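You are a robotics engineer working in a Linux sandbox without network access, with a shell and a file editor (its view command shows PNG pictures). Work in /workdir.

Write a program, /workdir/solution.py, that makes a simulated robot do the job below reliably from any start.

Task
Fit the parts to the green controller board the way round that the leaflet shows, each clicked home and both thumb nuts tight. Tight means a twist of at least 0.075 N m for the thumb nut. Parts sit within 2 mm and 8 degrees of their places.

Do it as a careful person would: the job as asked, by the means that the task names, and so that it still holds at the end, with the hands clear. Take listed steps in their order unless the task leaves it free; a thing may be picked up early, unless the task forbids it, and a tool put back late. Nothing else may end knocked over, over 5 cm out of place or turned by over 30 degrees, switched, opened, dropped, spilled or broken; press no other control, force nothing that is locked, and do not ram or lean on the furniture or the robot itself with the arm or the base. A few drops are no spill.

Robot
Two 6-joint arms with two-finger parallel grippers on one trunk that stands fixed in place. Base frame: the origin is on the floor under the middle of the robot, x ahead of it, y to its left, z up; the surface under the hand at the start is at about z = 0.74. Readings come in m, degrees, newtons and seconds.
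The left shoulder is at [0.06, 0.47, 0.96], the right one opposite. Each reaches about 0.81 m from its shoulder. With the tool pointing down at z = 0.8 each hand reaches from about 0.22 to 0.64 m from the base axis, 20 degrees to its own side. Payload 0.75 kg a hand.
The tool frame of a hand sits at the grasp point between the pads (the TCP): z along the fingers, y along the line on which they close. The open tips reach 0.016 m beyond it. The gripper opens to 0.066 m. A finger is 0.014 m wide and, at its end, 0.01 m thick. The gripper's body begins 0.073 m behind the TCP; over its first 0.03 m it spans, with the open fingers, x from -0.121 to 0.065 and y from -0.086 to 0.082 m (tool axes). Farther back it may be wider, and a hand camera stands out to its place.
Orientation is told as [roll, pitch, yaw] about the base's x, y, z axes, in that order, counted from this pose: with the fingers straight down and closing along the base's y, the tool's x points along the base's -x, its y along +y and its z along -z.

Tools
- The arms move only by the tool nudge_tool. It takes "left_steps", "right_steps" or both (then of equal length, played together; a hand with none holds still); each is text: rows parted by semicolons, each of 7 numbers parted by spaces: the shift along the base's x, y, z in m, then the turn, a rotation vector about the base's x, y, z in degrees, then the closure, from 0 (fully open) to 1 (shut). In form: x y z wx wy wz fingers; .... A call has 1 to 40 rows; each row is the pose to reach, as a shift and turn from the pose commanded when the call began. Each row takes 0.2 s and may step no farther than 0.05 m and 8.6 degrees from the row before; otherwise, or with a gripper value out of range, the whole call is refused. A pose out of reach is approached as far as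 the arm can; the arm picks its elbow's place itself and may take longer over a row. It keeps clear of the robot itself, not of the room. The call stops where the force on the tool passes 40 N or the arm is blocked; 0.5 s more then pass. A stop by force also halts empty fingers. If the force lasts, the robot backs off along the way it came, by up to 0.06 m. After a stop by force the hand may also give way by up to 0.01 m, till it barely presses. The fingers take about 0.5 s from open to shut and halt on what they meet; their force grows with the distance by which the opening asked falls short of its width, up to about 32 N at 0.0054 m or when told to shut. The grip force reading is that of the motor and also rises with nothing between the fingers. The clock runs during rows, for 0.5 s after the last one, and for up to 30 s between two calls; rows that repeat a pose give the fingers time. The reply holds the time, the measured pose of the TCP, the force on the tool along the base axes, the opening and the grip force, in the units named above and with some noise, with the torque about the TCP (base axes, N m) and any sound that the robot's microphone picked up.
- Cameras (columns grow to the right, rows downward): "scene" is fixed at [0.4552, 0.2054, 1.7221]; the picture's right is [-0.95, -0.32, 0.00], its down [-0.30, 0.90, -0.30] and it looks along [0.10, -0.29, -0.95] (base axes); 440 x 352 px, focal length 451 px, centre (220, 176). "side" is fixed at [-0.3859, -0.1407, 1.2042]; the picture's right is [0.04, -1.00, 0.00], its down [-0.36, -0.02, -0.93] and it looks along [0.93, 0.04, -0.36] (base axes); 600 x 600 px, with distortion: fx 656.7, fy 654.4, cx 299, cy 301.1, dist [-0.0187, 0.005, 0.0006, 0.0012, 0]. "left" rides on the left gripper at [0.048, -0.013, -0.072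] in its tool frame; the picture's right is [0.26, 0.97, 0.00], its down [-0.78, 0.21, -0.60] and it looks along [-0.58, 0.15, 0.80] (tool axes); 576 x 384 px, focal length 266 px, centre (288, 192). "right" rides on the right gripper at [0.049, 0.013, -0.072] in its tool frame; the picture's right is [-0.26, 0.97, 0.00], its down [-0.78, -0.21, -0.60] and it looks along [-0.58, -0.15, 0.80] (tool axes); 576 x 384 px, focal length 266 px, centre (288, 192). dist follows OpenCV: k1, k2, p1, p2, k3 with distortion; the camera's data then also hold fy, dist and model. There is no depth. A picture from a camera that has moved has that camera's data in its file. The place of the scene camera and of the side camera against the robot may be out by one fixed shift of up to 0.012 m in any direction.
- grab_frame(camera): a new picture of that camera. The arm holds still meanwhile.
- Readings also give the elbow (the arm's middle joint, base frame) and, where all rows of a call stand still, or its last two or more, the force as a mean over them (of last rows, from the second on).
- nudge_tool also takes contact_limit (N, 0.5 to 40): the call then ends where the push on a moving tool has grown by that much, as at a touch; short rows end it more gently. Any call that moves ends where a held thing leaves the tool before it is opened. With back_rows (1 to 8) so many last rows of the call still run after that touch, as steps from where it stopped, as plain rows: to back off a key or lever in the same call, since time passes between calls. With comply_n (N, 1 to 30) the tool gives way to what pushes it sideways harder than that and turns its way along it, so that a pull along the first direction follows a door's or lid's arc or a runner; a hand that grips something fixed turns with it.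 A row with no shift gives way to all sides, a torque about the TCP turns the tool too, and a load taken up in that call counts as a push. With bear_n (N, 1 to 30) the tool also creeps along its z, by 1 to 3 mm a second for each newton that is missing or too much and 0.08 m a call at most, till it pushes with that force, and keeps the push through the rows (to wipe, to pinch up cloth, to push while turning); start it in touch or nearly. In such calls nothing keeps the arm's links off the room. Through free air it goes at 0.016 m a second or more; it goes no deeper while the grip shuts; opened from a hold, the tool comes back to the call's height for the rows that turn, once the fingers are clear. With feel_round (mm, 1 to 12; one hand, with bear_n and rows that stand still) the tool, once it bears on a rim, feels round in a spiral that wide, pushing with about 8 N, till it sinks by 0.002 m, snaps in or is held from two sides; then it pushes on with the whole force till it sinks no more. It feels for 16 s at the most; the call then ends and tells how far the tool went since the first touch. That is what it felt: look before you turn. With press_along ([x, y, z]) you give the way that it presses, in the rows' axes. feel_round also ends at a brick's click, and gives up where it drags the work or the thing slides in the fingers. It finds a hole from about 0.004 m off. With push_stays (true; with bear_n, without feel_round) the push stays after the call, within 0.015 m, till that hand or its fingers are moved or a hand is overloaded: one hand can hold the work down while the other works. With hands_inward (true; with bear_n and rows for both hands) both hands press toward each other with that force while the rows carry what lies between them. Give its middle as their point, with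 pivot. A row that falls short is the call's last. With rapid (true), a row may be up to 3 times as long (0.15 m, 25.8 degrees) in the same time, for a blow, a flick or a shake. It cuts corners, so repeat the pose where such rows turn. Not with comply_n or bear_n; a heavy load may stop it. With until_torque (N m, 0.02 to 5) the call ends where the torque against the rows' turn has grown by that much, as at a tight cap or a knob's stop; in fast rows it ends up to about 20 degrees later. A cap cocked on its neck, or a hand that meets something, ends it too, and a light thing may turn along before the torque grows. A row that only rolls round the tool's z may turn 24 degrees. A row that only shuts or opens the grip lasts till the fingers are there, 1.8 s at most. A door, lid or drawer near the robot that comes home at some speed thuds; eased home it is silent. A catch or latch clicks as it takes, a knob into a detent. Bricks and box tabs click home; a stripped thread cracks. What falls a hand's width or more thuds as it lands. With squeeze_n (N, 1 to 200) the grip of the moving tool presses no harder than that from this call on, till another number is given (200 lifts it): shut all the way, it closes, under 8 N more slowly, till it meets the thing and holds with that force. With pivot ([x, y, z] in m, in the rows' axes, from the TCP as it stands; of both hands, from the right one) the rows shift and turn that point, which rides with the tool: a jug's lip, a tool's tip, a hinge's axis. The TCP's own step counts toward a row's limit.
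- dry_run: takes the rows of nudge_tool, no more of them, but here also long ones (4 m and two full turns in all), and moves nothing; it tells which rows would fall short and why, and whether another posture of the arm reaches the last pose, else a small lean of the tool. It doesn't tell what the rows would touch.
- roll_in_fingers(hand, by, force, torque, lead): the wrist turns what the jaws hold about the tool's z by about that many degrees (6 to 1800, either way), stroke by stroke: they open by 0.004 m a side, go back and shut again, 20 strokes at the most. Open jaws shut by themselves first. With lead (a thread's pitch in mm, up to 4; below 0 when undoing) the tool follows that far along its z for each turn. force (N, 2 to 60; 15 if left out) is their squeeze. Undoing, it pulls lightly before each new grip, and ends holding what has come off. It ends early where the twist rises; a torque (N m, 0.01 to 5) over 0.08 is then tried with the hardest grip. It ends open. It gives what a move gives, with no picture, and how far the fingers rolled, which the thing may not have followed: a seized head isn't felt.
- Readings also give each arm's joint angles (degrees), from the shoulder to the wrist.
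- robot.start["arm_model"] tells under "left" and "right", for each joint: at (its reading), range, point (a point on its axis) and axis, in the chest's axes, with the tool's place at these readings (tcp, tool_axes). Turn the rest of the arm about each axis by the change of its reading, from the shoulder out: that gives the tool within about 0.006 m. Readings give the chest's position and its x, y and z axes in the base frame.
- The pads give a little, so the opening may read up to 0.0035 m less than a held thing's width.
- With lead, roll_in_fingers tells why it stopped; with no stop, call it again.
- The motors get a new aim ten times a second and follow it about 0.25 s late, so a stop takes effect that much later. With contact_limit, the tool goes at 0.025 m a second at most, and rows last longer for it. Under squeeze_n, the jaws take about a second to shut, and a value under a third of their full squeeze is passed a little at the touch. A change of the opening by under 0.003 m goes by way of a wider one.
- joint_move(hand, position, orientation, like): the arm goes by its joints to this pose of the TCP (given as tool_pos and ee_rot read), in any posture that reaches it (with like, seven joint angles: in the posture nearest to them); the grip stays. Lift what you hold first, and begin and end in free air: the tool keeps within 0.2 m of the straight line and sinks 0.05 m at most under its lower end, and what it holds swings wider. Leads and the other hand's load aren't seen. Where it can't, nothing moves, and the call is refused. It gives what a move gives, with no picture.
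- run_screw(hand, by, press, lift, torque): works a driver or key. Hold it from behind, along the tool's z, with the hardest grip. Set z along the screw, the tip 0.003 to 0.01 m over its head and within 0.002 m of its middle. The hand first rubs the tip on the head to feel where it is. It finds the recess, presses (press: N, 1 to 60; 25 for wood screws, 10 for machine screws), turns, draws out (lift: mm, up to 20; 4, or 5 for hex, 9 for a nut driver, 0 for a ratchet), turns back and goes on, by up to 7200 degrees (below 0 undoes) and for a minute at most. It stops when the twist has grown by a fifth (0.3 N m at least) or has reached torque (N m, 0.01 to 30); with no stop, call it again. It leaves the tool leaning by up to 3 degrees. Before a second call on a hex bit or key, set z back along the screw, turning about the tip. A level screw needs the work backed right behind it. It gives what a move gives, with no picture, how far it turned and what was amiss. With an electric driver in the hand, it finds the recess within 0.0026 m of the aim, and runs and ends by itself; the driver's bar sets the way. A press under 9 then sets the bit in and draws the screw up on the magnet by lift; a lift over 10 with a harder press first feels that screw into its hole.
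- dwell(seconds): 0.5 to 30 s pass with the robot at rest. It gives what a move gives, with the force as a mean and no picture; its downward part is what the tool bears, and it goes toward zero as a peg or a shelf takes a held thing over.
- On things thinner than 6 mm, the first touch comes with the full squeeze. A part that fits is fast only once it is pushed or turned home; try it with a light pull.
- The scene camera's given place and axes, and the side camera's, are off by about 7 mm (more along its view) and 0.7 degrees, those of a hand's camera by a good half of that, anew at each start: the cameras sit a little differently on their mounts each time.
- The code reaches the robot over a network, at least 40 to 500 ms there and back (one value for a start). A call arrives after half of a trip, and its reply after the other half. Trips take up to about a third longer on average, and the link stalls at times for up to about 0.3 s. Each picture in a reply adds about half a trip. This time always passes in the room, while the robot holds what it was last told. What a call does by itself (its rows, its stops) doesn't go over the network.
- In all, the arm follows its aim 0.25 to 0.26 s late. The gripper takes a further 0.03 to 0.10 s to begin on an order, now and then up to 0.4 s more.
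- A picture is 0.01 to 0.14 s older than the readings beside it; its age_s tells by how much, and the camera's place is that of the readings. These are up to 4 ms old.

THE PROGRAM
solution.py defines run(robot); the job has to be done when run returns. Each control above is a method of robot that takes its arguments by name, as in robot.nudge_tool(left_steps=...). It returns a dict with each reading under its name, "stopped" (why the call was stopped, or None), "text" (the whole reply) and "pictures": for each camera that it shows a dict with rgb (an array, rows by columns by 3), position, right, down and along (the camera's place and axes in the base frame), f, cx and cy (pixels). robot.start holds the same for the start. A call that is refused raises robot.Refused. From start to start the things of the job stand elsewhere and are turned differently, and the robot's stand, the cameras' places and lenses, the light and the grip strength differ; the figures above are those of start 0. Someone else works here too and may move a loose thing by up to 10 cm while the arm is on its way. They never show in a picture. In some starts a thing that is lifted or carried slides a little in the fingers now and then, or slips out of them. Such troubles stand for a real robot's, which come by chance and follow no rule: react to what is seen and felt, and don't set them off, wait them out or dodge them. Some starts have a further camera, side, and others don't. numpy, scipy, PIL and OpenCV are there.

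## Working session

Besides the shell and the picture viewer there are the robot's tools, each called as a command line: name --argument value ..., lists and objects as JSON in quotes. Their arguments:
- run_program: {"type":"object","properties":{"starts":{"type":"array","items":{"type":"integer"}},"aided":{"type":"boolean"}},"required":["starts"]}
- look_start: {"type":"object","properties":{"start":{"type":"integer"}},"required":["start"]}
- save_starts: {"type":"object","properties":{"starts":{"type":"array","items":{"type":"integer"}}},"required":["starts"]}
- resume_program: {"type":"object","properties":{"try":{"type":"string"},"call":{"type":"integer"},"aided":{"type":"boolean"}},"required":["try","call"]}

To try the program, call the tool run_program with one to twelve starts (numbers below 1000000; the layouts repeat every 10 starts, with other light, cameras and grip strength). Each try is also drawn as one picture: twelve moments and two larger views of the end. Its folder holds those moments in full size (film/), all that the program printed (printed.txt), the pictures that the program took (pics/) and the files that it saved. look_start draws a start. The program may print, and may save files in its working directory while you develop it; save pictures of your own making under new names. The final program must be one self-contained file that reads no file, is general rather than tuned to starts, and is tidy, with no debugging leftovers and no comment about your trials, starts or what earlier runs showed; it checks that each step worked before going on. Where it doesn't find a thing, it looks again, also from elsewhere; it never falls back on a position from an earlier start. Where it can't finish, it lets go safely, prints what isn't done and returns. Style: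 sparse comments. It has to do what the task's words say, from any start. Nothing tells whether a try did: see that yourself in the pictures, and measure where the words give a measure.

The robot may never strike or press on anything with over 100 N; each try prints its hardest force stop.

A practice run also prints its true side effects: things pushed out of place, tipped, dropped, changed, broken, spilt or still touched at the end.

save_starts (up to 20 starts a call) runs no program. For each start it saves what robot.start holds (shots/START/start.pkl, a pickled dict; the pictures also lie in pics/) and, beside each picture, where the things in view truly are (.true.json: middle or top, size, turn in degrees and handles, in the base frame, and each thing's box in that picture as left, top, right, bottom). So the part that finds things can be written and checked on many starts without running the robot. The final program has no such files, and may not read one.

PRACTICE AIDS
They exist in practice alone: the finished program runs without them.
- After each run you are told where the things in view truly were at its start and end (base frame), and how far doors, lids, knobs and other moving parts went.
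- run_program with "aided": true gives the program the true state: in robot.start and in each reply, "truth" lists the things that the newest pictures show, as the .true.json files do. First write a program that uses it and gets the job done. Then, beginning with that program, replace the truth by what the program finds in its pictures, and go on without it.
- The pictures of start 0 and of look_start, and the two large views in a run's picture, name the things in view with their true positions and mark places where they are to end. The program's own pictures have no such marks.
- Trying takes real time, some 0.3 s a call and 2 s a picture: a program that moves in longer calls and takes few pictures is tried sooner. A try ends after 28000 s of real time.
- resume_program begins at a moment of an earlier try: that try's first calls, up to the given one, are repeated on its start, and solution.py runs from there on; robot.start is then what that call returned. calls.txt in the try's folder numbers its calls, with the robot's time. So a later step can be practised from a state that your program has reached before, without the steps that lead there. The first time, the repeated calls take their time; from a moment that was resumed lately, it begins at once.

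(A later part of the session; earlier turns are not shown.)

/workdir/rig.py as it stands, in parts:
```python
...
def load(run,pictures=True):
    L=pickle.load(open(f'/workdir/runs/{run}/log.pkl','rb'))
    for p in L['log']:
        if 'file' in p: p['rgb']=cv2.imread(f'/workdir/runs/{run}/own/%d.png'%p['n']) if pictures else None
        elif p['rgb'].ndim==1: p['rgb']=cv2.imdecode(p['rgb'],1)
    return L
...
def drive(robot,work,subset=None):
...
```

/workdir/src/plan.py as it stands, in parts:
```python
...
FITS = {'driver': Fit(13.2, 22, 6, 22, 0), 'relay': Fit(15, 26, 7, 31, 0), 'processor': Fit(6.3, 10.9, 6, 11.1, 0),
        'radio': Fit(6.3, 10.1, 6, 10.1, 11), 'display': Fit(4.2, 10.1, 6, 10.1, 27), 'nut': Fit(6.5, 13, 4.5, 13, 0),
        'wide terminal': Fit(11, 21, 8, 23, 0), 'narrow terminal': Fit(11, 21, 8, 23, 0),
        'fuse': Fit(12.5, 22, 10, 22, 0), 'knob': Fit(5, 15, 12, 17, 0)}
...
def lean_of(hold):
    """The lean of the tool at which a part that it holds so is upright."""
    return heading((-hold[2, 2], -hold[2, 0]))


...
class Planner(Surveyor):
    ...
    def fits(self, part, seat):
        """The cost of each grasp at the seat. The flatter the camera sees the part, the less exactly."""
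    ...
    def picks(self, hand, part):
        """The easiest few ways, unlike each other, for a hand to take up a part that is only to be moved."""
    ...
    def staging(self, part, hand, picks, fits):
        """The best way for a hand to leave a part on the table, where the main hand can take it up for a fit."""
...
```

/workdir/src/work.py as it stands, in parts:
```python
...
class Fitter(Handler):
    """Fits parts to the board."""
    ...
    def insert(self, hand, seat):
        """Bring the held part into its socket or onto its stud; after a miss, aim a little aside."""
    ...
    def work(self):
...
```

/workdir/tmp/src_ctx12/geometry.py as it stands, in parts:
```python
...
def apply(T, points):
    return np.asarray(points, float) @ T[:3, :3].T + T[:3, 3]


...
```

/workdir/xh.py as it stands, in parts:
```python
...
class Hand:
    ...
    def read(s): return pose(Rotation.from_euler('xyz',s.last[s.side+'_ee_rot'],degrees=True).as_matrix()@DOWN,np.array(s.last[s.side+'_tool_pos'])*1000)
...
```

```bash
cd /workdir && cat > solution.py <<'E'
import sys,os; sys.path.insert(0,'/workdir')
from rig import *
import work
def run(robot):
    start=int(os.getcwd().split('start')[-1])
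    drive(robot,work,[0,1,2] if start%10==8 else [13])
E
python -c "
import sys; sys.path.insert(0,'src'); import work"; sed -n '/STEP 8/,/STEP 10/p' runs/038_start211/notes.txt | cut -c1-120 | grep -v "grip\|  [0-9]* False" | head -70
```

```text
457 STEP 8 nut
462 inspect nut 243 0.65 [0.5 -0.3 0.0] 0.00 [460.9 -118.9 746.6]
462 plan nut right True 0.49 -0.00 [460.9 -118.9 746.6]
467   sight 263 0.66 [-0.2 -0.4 0.0]
481   down [-1.2 -0.7 0.4] -0.23
482   sight 253 0.57 [0.0 0.6 0.0]
483   width -1.30 0.02 40
484   hand 193 0.52 0.20
487   hand 187 0.49 -0.00
487   board 32 [0.2 -0.1 -0.0 0.0 0.1 0.0]
501   over [-0.2 -0.0 0.2] (0, 0)
502     in [0.4 -0.2 0.7] 6.90
503     0 [0.3 -0.2 0.7] 7.40 False
504     5 [0.3 -0.2 0.6] 11 False
507     pull -1.69 -9.90
508     pull -1.59 -16
516   placed 1.47 0.74 [-0.2 -0.4]
516   strokes 0.00 [28.2 38.3 84.0 -1.6 57.5 -0.6] -150 150
527   centre [0.6 0.0 0.6]
575   centre [-0.7 -0.6 -0.5]
592   centre [0.4 0.4 -0.1]
627   placed 1.28 0.62 [-0.8 -1.2]
627   strokes 0.00 [28.2 38.3 84.0 -1.6 57.5 -0.6] -150 150
637   centre [-0.5 1.0 0.1]
654       3176 True -141 0.04
660 STEP 9 nut
665 inspect nut 255 0.79 [0.5 -0.3 0.0] 0.00 [528.0 78.4 746.6]
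665 plan nut right False 11 45 [528.0 78.4 746.6]
670   sight 236 0.66 [-1.0 -1.0 0.0]
684   down [-0.1 -0.8 0.4] -0.92
685   sight 198 0.65 [-0.6 -0.6 0.0]
686   width -1.20 -0.59 0.00
687   hand 151 0.55 0.10
690   hand 148 0.55 0.10
699   set down [0.5 1.6 1.9]
708 inspect nut 226 0.63 [1.4 0.6 80.0] 0.00 [402.3 -27.1 746.6]
708 plan nut right True 0.44 -0.00 [402.3 -27.1 746.6]
711   sight 248 0.57 [0.0 -0.2 0.0]
720   down [-0.4 0.1 -1.1] -0.26
721   sight 259 0.62 [0.4 0.0 0.0]
722   width -1.20 0.15 60
723   hand 191 0.42 0.50
726   hand 190 0.42 -0.10
726   board None [0.0 0.0 0.0 0.0 0.0 -0.0]
730   over [-0.9 0.4 0.3] (0, 0)
731     in [-0.9 1.4 2.9] 8.70
732     0 [-1.2 1.6 2.7] 9.80 False
735     pull 0.58 -7.00
736     pull 3.57 -6.20
736 MISS
740   hand 194 0.44 -0.20
740   board None [0.0 0.0 0.0 0.0 0.0 -0.0]
744   over [0.2 0.1 -0.1] (-1.7, 0)
745     in [1.9 -0.8 2.9] 8.90
746     0 [-0.2 -0.2 2.7] 11 False
749     pull 0.60 -6.50
750     pull 3.50 -7.10
750 MISS
754   hand 188 0.43 -0.40
754   board None [0.0 0.0 0.0 0.0 0.0 -0.0]
758   over [0.8 -0.4 0.1] (1.7, 0)
759     in [-0.7 0.6 0.4] 11
762     pull -1.32 -14
770   placed 1.46 0.78 [0.0 -0.4]
770   strokes 0.00 [25.5 28.8 102.1 -1.6 49.0 -0.6] -150 150
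779   centre [0.7 0.3 0.6]
808   centre [0.3 0.3 0.1]
832   centre [-0.8 -0.2 -0.7]
843       2108 True -142 -0.03
849 STEP 10 wide terminal
```

run_program --starts '[218,243,253]' --aided true

```text
start 218: the program ran to its end; ended at 341 s after 199 calls; force stops 0; side effects: none; picture: runs/039_start218/film.png
truly, at the start (base frame, m): driver module middle [0.608, -0.099, 0.751], turned -154.0 degrees; driver module middle [0.559, -0.029, 0.751], turned -14.0 degrees; driver module middle [0.641, -0.06, 0.751], turned 7.0 degrees; plug-in relay middle [0.405, -0.356, 0.755], turned 133.0 degrees; plug-in relay middle [0.449, -0.08, 0.755], turned -23.0 degrees; processor module middle [0.663, -0.128, 0.747], turned -22.0 degrees; radio module middle [0.523, 0.111, 0.751], turned 130.0 degrees; wide terminal block middle [0.441, 0.006, 0.751], turned 0.0 degrees; narrow terminal block middle [0.575, 0.016, 0.751], turned -25.0 degrees; cartridge fuse middle [0.49, -0.069, 0.751], turned -74.0 degrees; display module middle [0.317, -0.153, 0.748], turned -67.0 degrees; thumb nut middle [0.326, -0.049, 0.746], turned 143.0 degrees; thumb nut middle [0.347, -0.086, 0.746], turned -63.0 degrees; push-on knob middle [0.376, -0.218, 0.748], turned -8.0 degrees; controller leaflet middle [0.593, -0.444, 0.873], turned -151.0 degrees
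truly, at the end (base frame, m): driver module middle [0.605, -0.201, 0.775], turned -135.0 degrees; driver module middle [0.577, -0.229, 0.776], turned -135.0 degrees; driver module middle [0.549, -0.257, 0.776], turned -135.0 degrees; plug-in relay middle [0.405, -0.356, 0.755], turned 133.0 degrees; plug-in relay middle [0.449, -0.08, 0.755], turned -23.0 degrees; processor module middle [0.663, -0.128, 0.747], turned -22.0 degrees; radio module middle [0.523, 0.111, 0.751], turned 130.0 degrees; wide terminal block middle [0.441, 0.006, 0.751], turned 0.0 degrees; narrow terminal block middle [0.575, 0.016, 0.751], turned -25.0 degrees; cartridge fuse middle [0.49, -0.069, 0.751], turned -74.0 degrees; display module middle [0.317, -0.153, 0.748], turned -67.0 degrees; thumb nut middle [0.326, -0.049, 0.746], turned 143.0 degrees; thumb nut middle [0.347, -0.086, 0.746], turned -63.0 degrees; push-on knob middle [0.376, -0.218, 0.748], turned -8.0 degrees; controller leaflet middle [0.593, -0.444, 0.873], turned -151.0 degrees
truly, parts that move: brown mailer left lid wing turns from 90 (shut) to 0 (open) degrees: 0 at the start, 0 to 0 on the way, 0 at the end; brown mailer left inner wall turns from 90 (shut) to 0 (open) degrees: -0 at the start, -0 to -0 on the way, -0 at the end
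Not done: the relay at (42, 47); it is not fast.
Not done: the relay at (88, 47); it is not fast.
Not done: the processor at (-72, 2); it is not fast.
Not done: the radio at (-16, 2); it is not fast.
Not done: the display at (62, -2); it is not fast.
Not done: the nut at (29, -2); it is not fast.
Not done: the nut at (95, -2); it is not fast.
Not done: the wide terminal at (-82, -48); it is not fast.
Not done: the narrow terminal at (-34, -48); it is not fast.
Not done: the fuse at (18, -48); it is not fast.
Not done: the knob at (78, -48); it is not fast.

start 243: the program ran to its end; ended at 194 s after 148 calls; force stops 0; side effects: none; picture: runs/039_start243/film.png
truly, at the start (base frame, m): driver module middle [0.516, 0.002, 0.751], turned -172.0 degrees; driver module middle [0.365, -0.158, 0.751], turned 116.0 degrees; driver module middle [0.51, 0.122, 0.751], turned -176.0 degrees; plug-in relay middle [0.31, -0.084, 0.755], turned -23.0 degrees; plug-in relay middle [0.193, -0.32, 0.755], turned -32.0 degrees; processor module middle [0.651, -0.075, 0.747], turned 86.0 degrees; radio module middle [0.274, -0.293, 0.751], turned -55.0 degrees; wide terminal block middle [0.345, -0.254, 0.751], turned -11.0 degrees; narrow terminal block middle [0.303, -0.171, 0.751], turned 22.0 degrees; cartridge fuse middle [0.262, -0.16, 0.751], turned 163.0 degrees; display module middle [0.421, -0.071, 0.748], turned -129.0 degrees; thumb nut middle [0.252, -0.26, 0.746], turned -27.0 degrees; thumb nut middle [0.397, -0.027, 0.746], turned -155.0 degrees; push-on knob middle [0.21, -0.13, 0.748], turned -39.0 degrees; controller leaflet middle [0.563, -0.387, 0.873], turned -144.0 degrees; mailer leaflet middle [0.204, -0.809, 0.873],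 turned -135.0 degrees
truly, at the end (base frame, m): driver module middle [0.516, 0.002, 0.751], turned -172.0 degrees; driver module middle [0.365, -0.158, 0.751], turned 116.0 degrees; driver module middle [0.51, 0.122, 0.751], turned -176.0 degrees; plug-in relay middle [0.31, -0.084, 0.755], turned -23.0 degrees; plug-in relay middle [0.193, -0.32, 0.755], turned -32.0 degrees; processor module middle [0.651, -0.075, 0.747], turned 86.0 degrees; radio module middle [0.274, -0.293, 0.751], turned -55.0 degrees; wide terminal block middle [0.345, -0.254, 0.751], turned -11.0 degrees; narrow terminal block middle [0.303, -0.171, 0.751], turned 22.0 degrees; cartridge fuse middle [0.262, -0.16, 0.751], turned 163.0 degrees; display module middle [0.421, -0.071, 0.748], turned -129.0 degrees; thumb nut middle [0.252, -0.26, 0.746], turned -27.0 degrees; thumb nut middle [0.397, -0.027, 0.746], turned -155.0 degrees; push-on knob middle [0.389, -0.212, 0.778], turned 8.0 degrees; controller leaflet middle [0.563, -0.387, 0.873], turned -144.0 degrees
truly, parts that move: brown mailer tuck flap turns from 90 (shut) to 0 (open) degrees: -0 at the start, -0 to -0 on the way, -0 at the end
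Not done: the driver at (-84, 47); it is not fast.
Not done: the driver at (-44, 47); it is not fast.
Not done: the driver at (-4, 47); it is not fast.
Not done: the relay at (42, 47); it is not fast.
Not done: the relay at (88, 47); it is not fast.
Not done: the processor at (-72, 2); it is not fast.
Not done: the radio at (-16, 2); it is not fast.
Not done: the display at (62, -2); it is not fast.
Not done: the nut at (29, -2); it is not fast.
Not done: the nut at (95, -2); it is not fast.
Not done: the wide terminal at (-82, -48); it is not fast.
Not done: the narrow terminal at (-34, -48); it is not fast.
Not done: the fuse at (18, -48); it is not fast.

start 253: the program ran to its end; ended at 188 s after 155 calls; force stops 0; side effects: none; picture: runs/039_start253/film.png
truly, at the start (base frame, m): driver module middle [0.516, 0.002, 0.751], turned -172.0 degrees; driver module middle [0.365, -0.158, 0.751], turned 116.0 degrees; driver module middle [0.51, 0.122, 0.751], turned -176.0 degrees; plug-in relay middle [0.31, -0.084, 0.755], turned -23.0 degrees; plug-in relay middle [0.193, -0.32, 0.755], turned -32.0 degrees; processor module middle [0.651, -0.075, 0.747], turned 86.0 degrees; radio module middle [0.274, -0.293, 0.751], turned -55.0 degrees; wide terminal block middle [0.345, -0.254, 0.751], turned -11.0 degrees; narrow terminal block middle [0.303, -0.171, 0.751], turned 22.0 degrees; cartridge fuse middle [0.262, -0.16, 0.751], turned 163.0 degrees; display module middle [0.421, -0.071, 0.748], turned -129.0 degrees; thumb nut middle [0.252, -0.26, 0.746], turned -27.0 degrees; thumb nut middle [0.397, -0.027, 0.746], turned -155.0 degrees; push-on knob middle [0.21, -0.13, 0.748], turned -39.0 degrees; controller leaflet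 middle [0.563, -0.387, 0.873], turned -144.0 degrees; mailer leaflet middle [0.204, -0.809, 0.873], turned -135.0 degrees
truly, at the end (base frame, m): driver module middle [0.516, 0.002, 0.751], turned -172.0 degrees; driver module middle [0.365, -0.158, 0.751], turned 116.0 degrees; driver module middle [0.51, 0.122, 0.751], turned -176.0 degrees; plug-in relay middle [0.31, -0.084, 0.755], turned -23.0 degrees; plug-in relay middle [0.193, -0.32, 0.755], turned -32.0 degrees; processor module middle [0.651, -0.075, 0.747], turned 86.0 degrees; radio module middle [0.274, -0.293, 0.751], turned -55.0 degrees; wide terminal block middle [0.345, -0.254, 0.751], turned -11.0 degrees; narrow terminal block middle [0.303, -0.171, 0.751], turned 22.0 degrees; cartridge fuse middle [0.262, -0.16, 0.751], turned 163.0 degrees; display module middle [0.421, -0.071, 0.748], turned -129.0 degrees; thumb nut middle [0.252, -0.26, 0.746], turned -27.0 degrees; thumb nut middle [0.397, -0.027, 0.746], turned -155.0 degrees; push-on knob middle [0.389, -0.212, 0.778], turned 8.0 degrees; controller leaflet middle [0.563, -0.387, 0.873], turned -144.0 degrees
Not done: the driver at (-84, 47); it is not fast.
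Not done: the driver at (-44, 47); it is not fast.
Not done: the driver at (-4, 47); it is not fast.
Not done: the relay at (42, 47); it is not fast.
Not done: the relay at (88, 47); it is not fast.
Not done: the processor at (-72, 2); it is not fast.
Not done: the radio at (-16, 2); it is not fast.
Not done: the display at (62, -2); it is not fast.
Not done: the nut at (29, -2); it is not fast.
Not done: the nut at (95, -2); it is not fast.
Not done: the wide terminal at (-82, -48); it is not fast.
Not done: the narrow terminal at (-34, -48); it is not fast.
Not done: the fuse at (18, -48); it is not fast.
```

```bash
cd /workdir && cp tmp/solution_built1.py solution.py; for s in 218 243 253; do echo == $s; cut -c1-130 runs/039_start$s/notes.txt | tail -n +3 | grep -v "^[0-9]*  *[0-9] \|board" | head -64; done
```

```text
== 218
56 STEP 0 driver
59 inspect driver 85 0.61 [-0.2 0.1 -1.5] 0.00 [605.4 -100.4 751.0]
59 plan driver right True 1.90 -24 [605.4 -100.4 751.0]
65   sight 72 0.77 [-0.2 0.1 0.1]
79   down [0.9 0.2 0.2] -0.09
80   sight 79 0.83 [0.4 0.3 -0.3]
81   width -1.20 -0.41 0.18
82   hand 37 0.72 -0.10
86   hand 17 0.54 -0.10
90   over [-0.5 -0.2 -1.4] (0, 0)
91     in [-0.8 0.5 4.7] 5.20
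97 STEP 1 driver
102 inspect driver 53 0.51 [0.9 0.1 -0.5] 0.00 [556.8 -30.4 751.0]
102 plan driver right True 4.13 -30 [556.8 -30.4 751.0]
107   sight 25 0.44 [0.1 -0.2 1.5]
121   down [0.3 0.4 0.3] -0.25
122   sight 31 0.49 [0.1 0.2 -0.4]
123   width -1.30 -0.09 -1.06
124   hand -1.45 0.32 0.70
127   hand 43 0.70 -0.10
131   over [0.4 1.0 -0.2] (0, 0)
132     in [0.6 -0.4 5.3] 5.70
138 STEP 2 driver
143 inspect driver 171 0.74 [1.1 -1.2 0.1] 0.00 [639.1 -62.5 751.0]
143 plan driver right False 13 39 [639.1 -62.5 751.0]
148   sight 50 0.49 [-0.8 0.1 0.0]
152   down [0.8 0.1 0.3] -0.56
153   sight 12 0.35 [-0.0 -0.2 -1.2]
154   width -5.44 -0.44 16
155   hand 38 0.40 -1.60
158   hand 42 0.38 2.70
158 SLID 2.88
162   set down [0.3 -0.0 0.2]
171 inspect driver 32 0.46 [-0.7 1.0 -0.2] 0.00 [405.8 -132.0 751.0]
171 plan driver right True 0.37 -6.00 [405.8 -132.0 751.0]
176   sight 59 0.58 [0.2 -0.0 1.0]
180   down [-0.1 -0.3 0.3] -0.46
181   sight 45 0.53 [0.3 -0.5 1.1]
182   width -1.00 -0.39 -2.14
183   hand 22 0.51 0.10
186   hand 26 0.53 0.20
190   over [-0.4 -0.0 1.4] (0, 0)
191     in [-0.5 -0.1 4.8] 7.10
199 END 341 37
== 243
82 STEP 13 knob
103 inspect knob 51 0.59 [-0.0 -1.5 0.0] 0.00 [195.4 -123.6 748.5]
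109 plan knob right True 1.95 -24 [195.4 -123.6 748.5]
114   sight 9.78 0.36 [0.4 0.0 0.0]
128   down [1.0 1.7 0.7] -0.18
129   sight 15 0.42 [0.2 0.2 0.0]
130   width -1.10 -0.13 0.00
131   hand 15 0.44 -1.10
136   hand 20 0.55 -0.50
140   over [-0.2 0.4 0.5] (0, 0)
141     in [-0.3 0.0 8.2] 4.20
148 END 194 44
== 253
56 STEP 13 knob
65 inspect knob 23 0.39 [0.2 -1.0 0.0] 0.00 [194.9 -126.2 748.5]
70 plan knob right True 1.95 -24 [194.9 -126.2 748.5]
75   sight 14 0.39 [0.4 1.0 0.0]
89   down [1.8 2.3 1.0] 1.35
89 SETBACK the fingers did not get round the knob
108 inspect knob 51 0.59 [0.2 -0.6 0.0] 0.00 [195.5 -125.8 748.5]
121 plan knob right True 5.96 -24 [195.5 -125.8 748.5]
126   sight 6.99 0.32 [-0.4 0.6 0.0]
135   down [0.5 1.1 -0.2] 0.03
136   sight 16 0.41 [0.4 0.2 0.0]
137   width -1.40 -0.03 0.00
138   hand 9.29 0.36 0.40
143   hand 21 0.54 -0.70
147   over [0.1 0.4 0.7] (0, 0)
148     in [-0.4 0.3 9.9] 5.30
155 END 188 42
```

```bash
cd /workdir && cat > tmp/solution_high.py <<'E'
import sys,os; sys.path.insert(0,'/workdir')
from rig import *
import work, plan as P
def run(robot):
    start=int(os.getcwd().split('start')[-1])
    mk=P.makeshift_grasps
    def high(part):
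        ch=mk(part)
        if part.fallen or P.FITS[part.name].top<=11: return ch
        tip=lambda c: P.apply(c.place@c.grasp.hold,P.PAD)[:,2].min()-P.TABLE
        hi=[c for c in ch if abs(tip(c)-(P.FITS[part.name].top-5.5))<0.3]
        return [c for c in hi if P.lean_of(c.grasp.hold)>38]
    P.makeshift_grasps=high
    pl=work.Fitter.plan; sd=work.Fitter.set_down; staged=set()
    def plan(S,part,seat):
        if part.name not in staged:
            p=S.staging(part,S.main,S.picks(S.main,part),S.fits(part,seat))
            if p.cost<np.inf: return p
        return pl(S,part,seat)
    def set_down(S,hand,place): staged.add(hand.load.name); sd(S,hand,place)
    work.Fitter.plan=plan; work.Fitter.set_down=set_down
    drive(robot,work,[0,3,10,11,12,13] if start%10==8 else [0,7,8,12,13])
E
cp tmp/solution_high.py solution.py
```

```text
(no output)
```

run_program --starts '[228,229]' --aided true

```text
start 228: the program ran to its end; ended at 776 s after 456 calls; force stops 0; side effects: none; picture: runs/040_start228/film.png
truly, at the start (base frame, m): driver module middle [0.608, -0.099, 0.751], turned -154.0 degrees; driver module middle [0.559, -0.029, 0.751], turned -14.0 degrees; driver module middle [0.641, -0.06, 0.751], turned 7.0 degrees; plug-in relay middle [0.405, -0.356, 0.755], turned 133.0 degrees; plug-in relay middle [0.449, -0.08, 0.755], turned -23.0 degrees; processor module middle [0.663, -0.128, 0.747], turned -22.0 degrees; radio module middle [0.523, 0.111, 0.751], turned 130.0 degrees; wide terminal block middle [0.441, 0.006, 0.751], turned 0.0 degrees; narrow terminal block middle [0.575, 0.016, 0.751], turned -25.0 degrees; cartridge fuse middle [0.49, -0.069, 0.751], turned -74.0 degrees; display module middle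 [0.317, -0.153, 0.748], turned -67.0 degrees; thumb nut middle [0.326, -0.049, 0.746], turned 143.0 degrees; thumb nut middle [0.347, -0.086, 0.746], turned -63.0 degrees; push-on knob middle [0.376, -0.218, 0.748], turned -8.0 degrees; controller leaflet middle [0.593, -0.444, 0.873], turned -151.0 degrees
truly, at the end (base frame, m): driver module middle [0.608, -0.099, 0.751], turned -154.0 degrees; driver module middle [0.606, -0.2, 0.775], turned -135.0 degrees; driver module middle [0.641, -0.06, 0.751], turned 7.0 degrees; plug-in relay middle [0.405, -0.356, 0.755], turned 133.0 degrees; plug-in relay middle [0.517, -0.29, 0.78], turned -135.0 degrees; processor module middle [0.663, -0.128, 0.747], turned -22.0 degrees; radio module middle [0.523, 0.111, 0.751], turned 130.0 degrees; wide terminal block middle [0.536, -0.134, 0.774], turned -135.0 degrees; narrow terminal block middle [0.502, -0.168, 0.774], turned -135.0 degrees; cartridge fuse middle [0.466, -0.206, 0.773], turned 45.0 degrees; display module middle [0.317, -0.153, 0.748], turned -67.0 degrees; thumb nut middle [0.326, -0.049, 0.746], turned 143.0 degrees; thumb nut middle [0.347, -0.086, 0.746], turned -63.0 degrees; push-on knob middle [0.424, -0.248, 0.778], turned -25.0 degrees; controller leaflet middle [0.593, -0.444, 0.873], turned -151.0 degrees
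Not done: the driver at (-44, 47); it is not fast.
Not done: the driver at (-4, 47); it is not fast.
Not done: the relay at (88, 47); it is not fast.
Not done: the processor at (-72, 2); it is not fast.
Not done: the radio at (-16, 2); it is not fast.
Not done: the display at (62, -2); it is not fast.
Not done: the nut at (29, -2); it is not fast.
Not done: the nut at (95, -2); it is not fast.

start 229: the program ran to its end; ended at 745 s after 503 calls; force stops 0; side effects: none; picture: runs/040_start229/film.png
truly, at the start (base frame, m): driver module middle [0.552, 0.095, 0.751], turned 176.0 degrees; driver module middle [0.393, -0.105, 0.751], turned 28.0 degrees; driver module middle [0.407, -0.04, 0.751], turned 172.0 degrees; plug-in relay middle [0.37, -0.263, 0.755], turned -21.0 degrees; plug-in relay middle [0.564, -0.058, 0.755], turned -117.0 degrees; processor module middle [0.613, 0.089, 0.747], turned -128.0 degrees; radio module middle [0.309, -0.073, 0.751], turned 27.0 degrees; wide terminal block middle [0.406, -0.181, 0.751], turned -114.0 degrees; narrow terminal block middle [0.396, 0.018, 0.751], turned -106.0 degrees; cartridge fuse middle [0.324, -0.185, 0.751], turned -41.0 degrees; display module middle [0.513, 0.016, 0.748], turned 132.0 degrees; thumb nut middle [0.452, -0.328, 0.746], turned 53.0 degrees; thumb nut middle [0.44, -0.136, 0.746], turned -133.0 degrees; push-on knob middle [0.352, -0.306, 0.748], turned 166.0 degrees; controller leaflet middle [0.705, -0.347, 0.873], turned -138.0 degrees
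truly, at the end (base frame, m): driver module middle [0.552, 0.095, 0.751], turned 176.0 degrees; driver module middle [0.393, -0.105, 0.751], turned 28.0 degrees; driver module middle [0.641, -0.166, 0.775], turned -135.0 degrees; plug-in relay middle [0.37, -0.263, 0.755], turned -21.0 degrees; plug-in relay middle [0.564, -0.058, 0.755], turned -117.0 degrees; processor module middle [0.613, 0.089, 0.747], turned -128.0 degrees; radio module middle [0.309, -0.073, 0.751], turned 27.0 degrees; wide terminal block middle [0.406, -0.181, 0.751], turned -114.0 degrees; narrow terminal block middle [0.396, 0.018, 0.751], turned -106.0 degrees; cartridge fuse middle [0.502, -0.17, 0.773], turned 45.0 degrees; display module middle [0.503, -0.234, 0.772], turned -135.0 degrees; thumb nut middle [0.526, -0.21, 0.781], turned 59.0 degrees; thumb nut middle [0.411, -0.042, 0.746], turned -137.0 degrees; push-on knob middle [0.459, -0.213, 0.778], turned 145.0 degrees
truly, parts that move: brown mailer left lid wing turns from 90 (shut) to 0 (open) degrees: 0 at the start, 0 to 0 on the way, 0 at the end; brown mailer left inner wall turns from 90 (shut) to 0 (open) degrees: -0 at the start, -0 to -0 on the way, -0 at the end
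Not done: the driver at (-44, 47); it is not fast.
Not done: the driver at (-4, 47); it is not fast.
Not done: the relay at (42, 47); it is not fast.
Not done: the relay at (88, 47); it is not fast.
Not done: the processor at (-72, 2); it is not fast.
Not done: the radio at (-16, 2); it is not fast.
Not done: the nut at (95, -2); it is not fast.
Not done: the wide terminal at (-82, -48); it is not fast.
Not done: the narrow terminal at (-34, -48); it is not fast.
```

```bash
cd /workdir && cp tmp/solution_built1.py solution.py; for s in 228 229; do echo == $s; cut -c1-130 runs/040_start$s/notes.txt | grep "STEP\|plan\|width\|inspect\|SETB\|SLID\|set down\|MISS\|END"; done
```

```text
== 228
53 STEP 0 driver
56 inspect driver 146 0.64 [-0.8 0.5 0.2] 0.00 [557.0 -31.4 751.0]
56 plan driver right False 11 39 [557.0 -31.4 751.0]
67   width -9.90 -0.30 -0.21
75   set down [2.2 1.0 1.1]
84 inspect driver 122 0.71 [-1.5 0.8 -0.1] 0.00 [403.1 -134.3 751.0]
84 plan driver right True 0.71 -12 [403.1 -134.3 751.0]
95   width -0.70 0.42 -0.91
110 STEP 3 relay
115 inspect relay 566 0.76 [-0.5 0.1 -0.9] 0.00 [447.1 -81.6 755.3]
115 plan relay right False 9.36 39 [447.1 -81.6 755.3]
126   width -1.00 0.81 1.71
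134   set down [1.1 1.1 -0.4]
143 inspect relay 545 0.77 [-0.5 0.5 -0.5] 0.00 [422.1 -83.8 755.3]
143 plan relay right True 0.41 -6.00 [422.1 -83.8 755.3]
154   width -1.00 0.15 -0.85
169 STEP 10 wide terminal
174 inspect wide terminal 307 0.70 [-0.2 0.4 -0.4] 0.00 [439.1 3.2 751.5]
174 plan wide terminal right False 9.90 39 [439.1 3.2 751.5]
185   width -0.70 -1.26 0.74
193   set down [0.0 -0.8 -0.5]
202 inspect wide terminal 294 0.70 [-1.8 -0.5 0.8] 0.00 [422.8 -13.5 751.5]
202 plan wide terminal right True 0.54 3.00 [422.8 -13.5 751.5]
211   width -1.25 -0.45 -0.57
225 STEP 11 narrow terminal
230 inspect narrow terminal 167 0.72 [-0.5 0.3 1.0] 0.00 [573.3 12.9 751.5]
230 plan narrow terminal right False 10 39 [573.3 12.9 751.5]
241   width -2.34 -0.33 -3.11
249   set down [1.3 1.1 1.1]
258 inspect narrow terminal 153 0.63 [1.0 0.8 1.1] 0.00 [423.1 -50.1 751.5]
258 plan narrow terminal right True 0.42 -6.00 [423.1 -50.1 751.5]
274   width -1.15 -0.42 0.16
288 STEP 12 fuse
293 inspect fuse 6.25 0.11 [-10.0 -18.7 -80.1] 0.00 [508.9 -76.0 751.0]
293 SETBACK the fuse is not where it was
297 inspect fuse 295 0.75 [-0.1 0.3 -2.0] 0.00 [552.8 -61.1 751.0]
297 plan fuse right False 13 39 [552.8 -61.1 751.0]
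318   width -1.00 -0.29 0.57
326   set down [0.6 1.3 0.8]
335 inspect fuse 288 0.79 [-1.9 -0.5 -1.2] 0.00 [575.7 -68.6 751.0]
335 plan fuse right True 1.64 -24 [575.7 -68.6 751.0]
346   width -0.90 0.35 -1.93
360 STEP 13 knob
366 inspect knob 32 0.53 [0.4 -0.6 0.0] 0.00 [373.8 -220.0 748.5]
367 plan knob right False 12 39 [373.8 -220.0 748.5]
388   width -1.32 0.24 0.00
396   set down [0.2 -0.3 0.1]
405 inspect knob 47 0.63 [-0.3 0.6 -20.0] 0.00 [574.3 -66.3 748.5]
405 plan knob right True 2.00 -24 [574.3 -66.3 748.5]
424 SETBACK the fingers did not get round the knob
429 inspect knob 26 0.48 [0.3 -2.6 0.0] 0.00 [574.6 -68.7 748.5]
429 plan knob right True 3.13 24 [574.6 -68.7 748.5]
440   width -1.20 -0.45 20
456 END 775 76
== 229
53 STEP 0 driver
59 inspect driver 60 0.46 [0.5 0.2 -0.1] 0.00 [411.8 -43.0 751.0]
61 plan driver right False 10 39 [411.8 -43.0 751.0]
77   width -7.50 0.23 0.40
85   set down [-0.0 0.8 0.5]
94 inspect driver 108 0.65 [-0.7 -0.1 0.8] 0.00 [431.5 -48.9 751.0]
94 plan driver right True 1.46 -24 [431.5 -48.9 751.0]
105   width -1.00 0.45 -0.36
121 STEP 7 display
126 inspect display 588 0.65 [0.5 0.3 0.7] 0.00 [518.3 12.9 748.0]
126 plan display right False 13 39 [518.3 12.9 748.0]
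142   width -24 0.31 -41
150   set down [0.5 1.2 -0.8]
159 inspect display 884 0.80 [3.0 -0.6 -1.3] 0.00 [467.8 -49.4 748.0]
159 plan display right True 1.11 -6.00 [467.8 -49.4 748.0]
175   width -0.80 0.25 0.38
190 STEP 8 nut
195 inspect nut -35 0.07 [8.0 6.6 0.0] 0.00 [453.2 -132.5 746.6]
195 SETBACK the nut is not where it was
199 inspect nut 243 0.71 [0.2 -0.1 0.0] 0.00 [455.2 -331.6 746.6]
199 plan nut right False 11 39 [455.2 -331.6 746.6]
210   width -1.04 -0.69 0.00
218   set down [0.6 0.2 0.5]
227 inspect nut 251 0.71 [-0.3 -0.0 -0.0] 0.00 [462.1 -320.4 746.6]
227 plan nut right True 0.45 -0.00 [462.1 -320.4 746.6]
241   width -0.90 -0.15 20
338 STEP 12 fuse
347 inspect fuse 197 0.62 [0.7 0.0 -0.6] 0.00 [327.9 -186.7 751.0]
351 plan fuse right False 9.55 39 [327.9 -186.7 751.0]
373   width -1.10 0.17 1.40
382   set down [1.3 1.0 0.3]
393 inspect fuse 209 0.70 [-1.0 0.2 178.1] 0.00 [328.2 -148.5 751.0]
393 plan fuse right True 0.38 -6.00 [328.2 -148.5 751.0]
410   width -0.90 0.04 -0.77
425 STEP 13 knob
433 inspect knob 42 0.62 [-0.1 0.5 0.0] 0.00 [355.2 -308.1 748.5]
434 plan knob right False 11 39 [355.2 -308.1 748.5]
455   width -1.72 -0.24 0.00
463   set down [1.0 0.6 1.0]
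472 inspect knob 30 0.53 [2.0 0.3 20.0] 0.00 [430.5 -320.5 748.5]
472 plan knob right True 0.72 -0.00 [430.5 -320.5 748.5]
486   width -1.90 -1.94 20
503 END 745 78
```

```bash
cd /workdir && python build.py solution.py && cp solution.py tmp/solution_built2.py && grep -n "note(\|tag(\|open(\|pickle\|truth" solution.py; python -c "import ast;ast.parse(open('solution.py').read())" && (cd /tmp && python -c "
import importlib.util as u
s=u.spec_from_file_location('s','/workdir/solution.py'); m=u.module_from_spec(s); s.loader.exec_module(m); print('imports ok')"); diff tmp/solution_built1.py solution.py | grep -c '^[<>]'; python -m pyflakes solution.py 2>&1 | head
```

```text
2032 lines
imports ok
84
python3.13: No module named pyflakes
```

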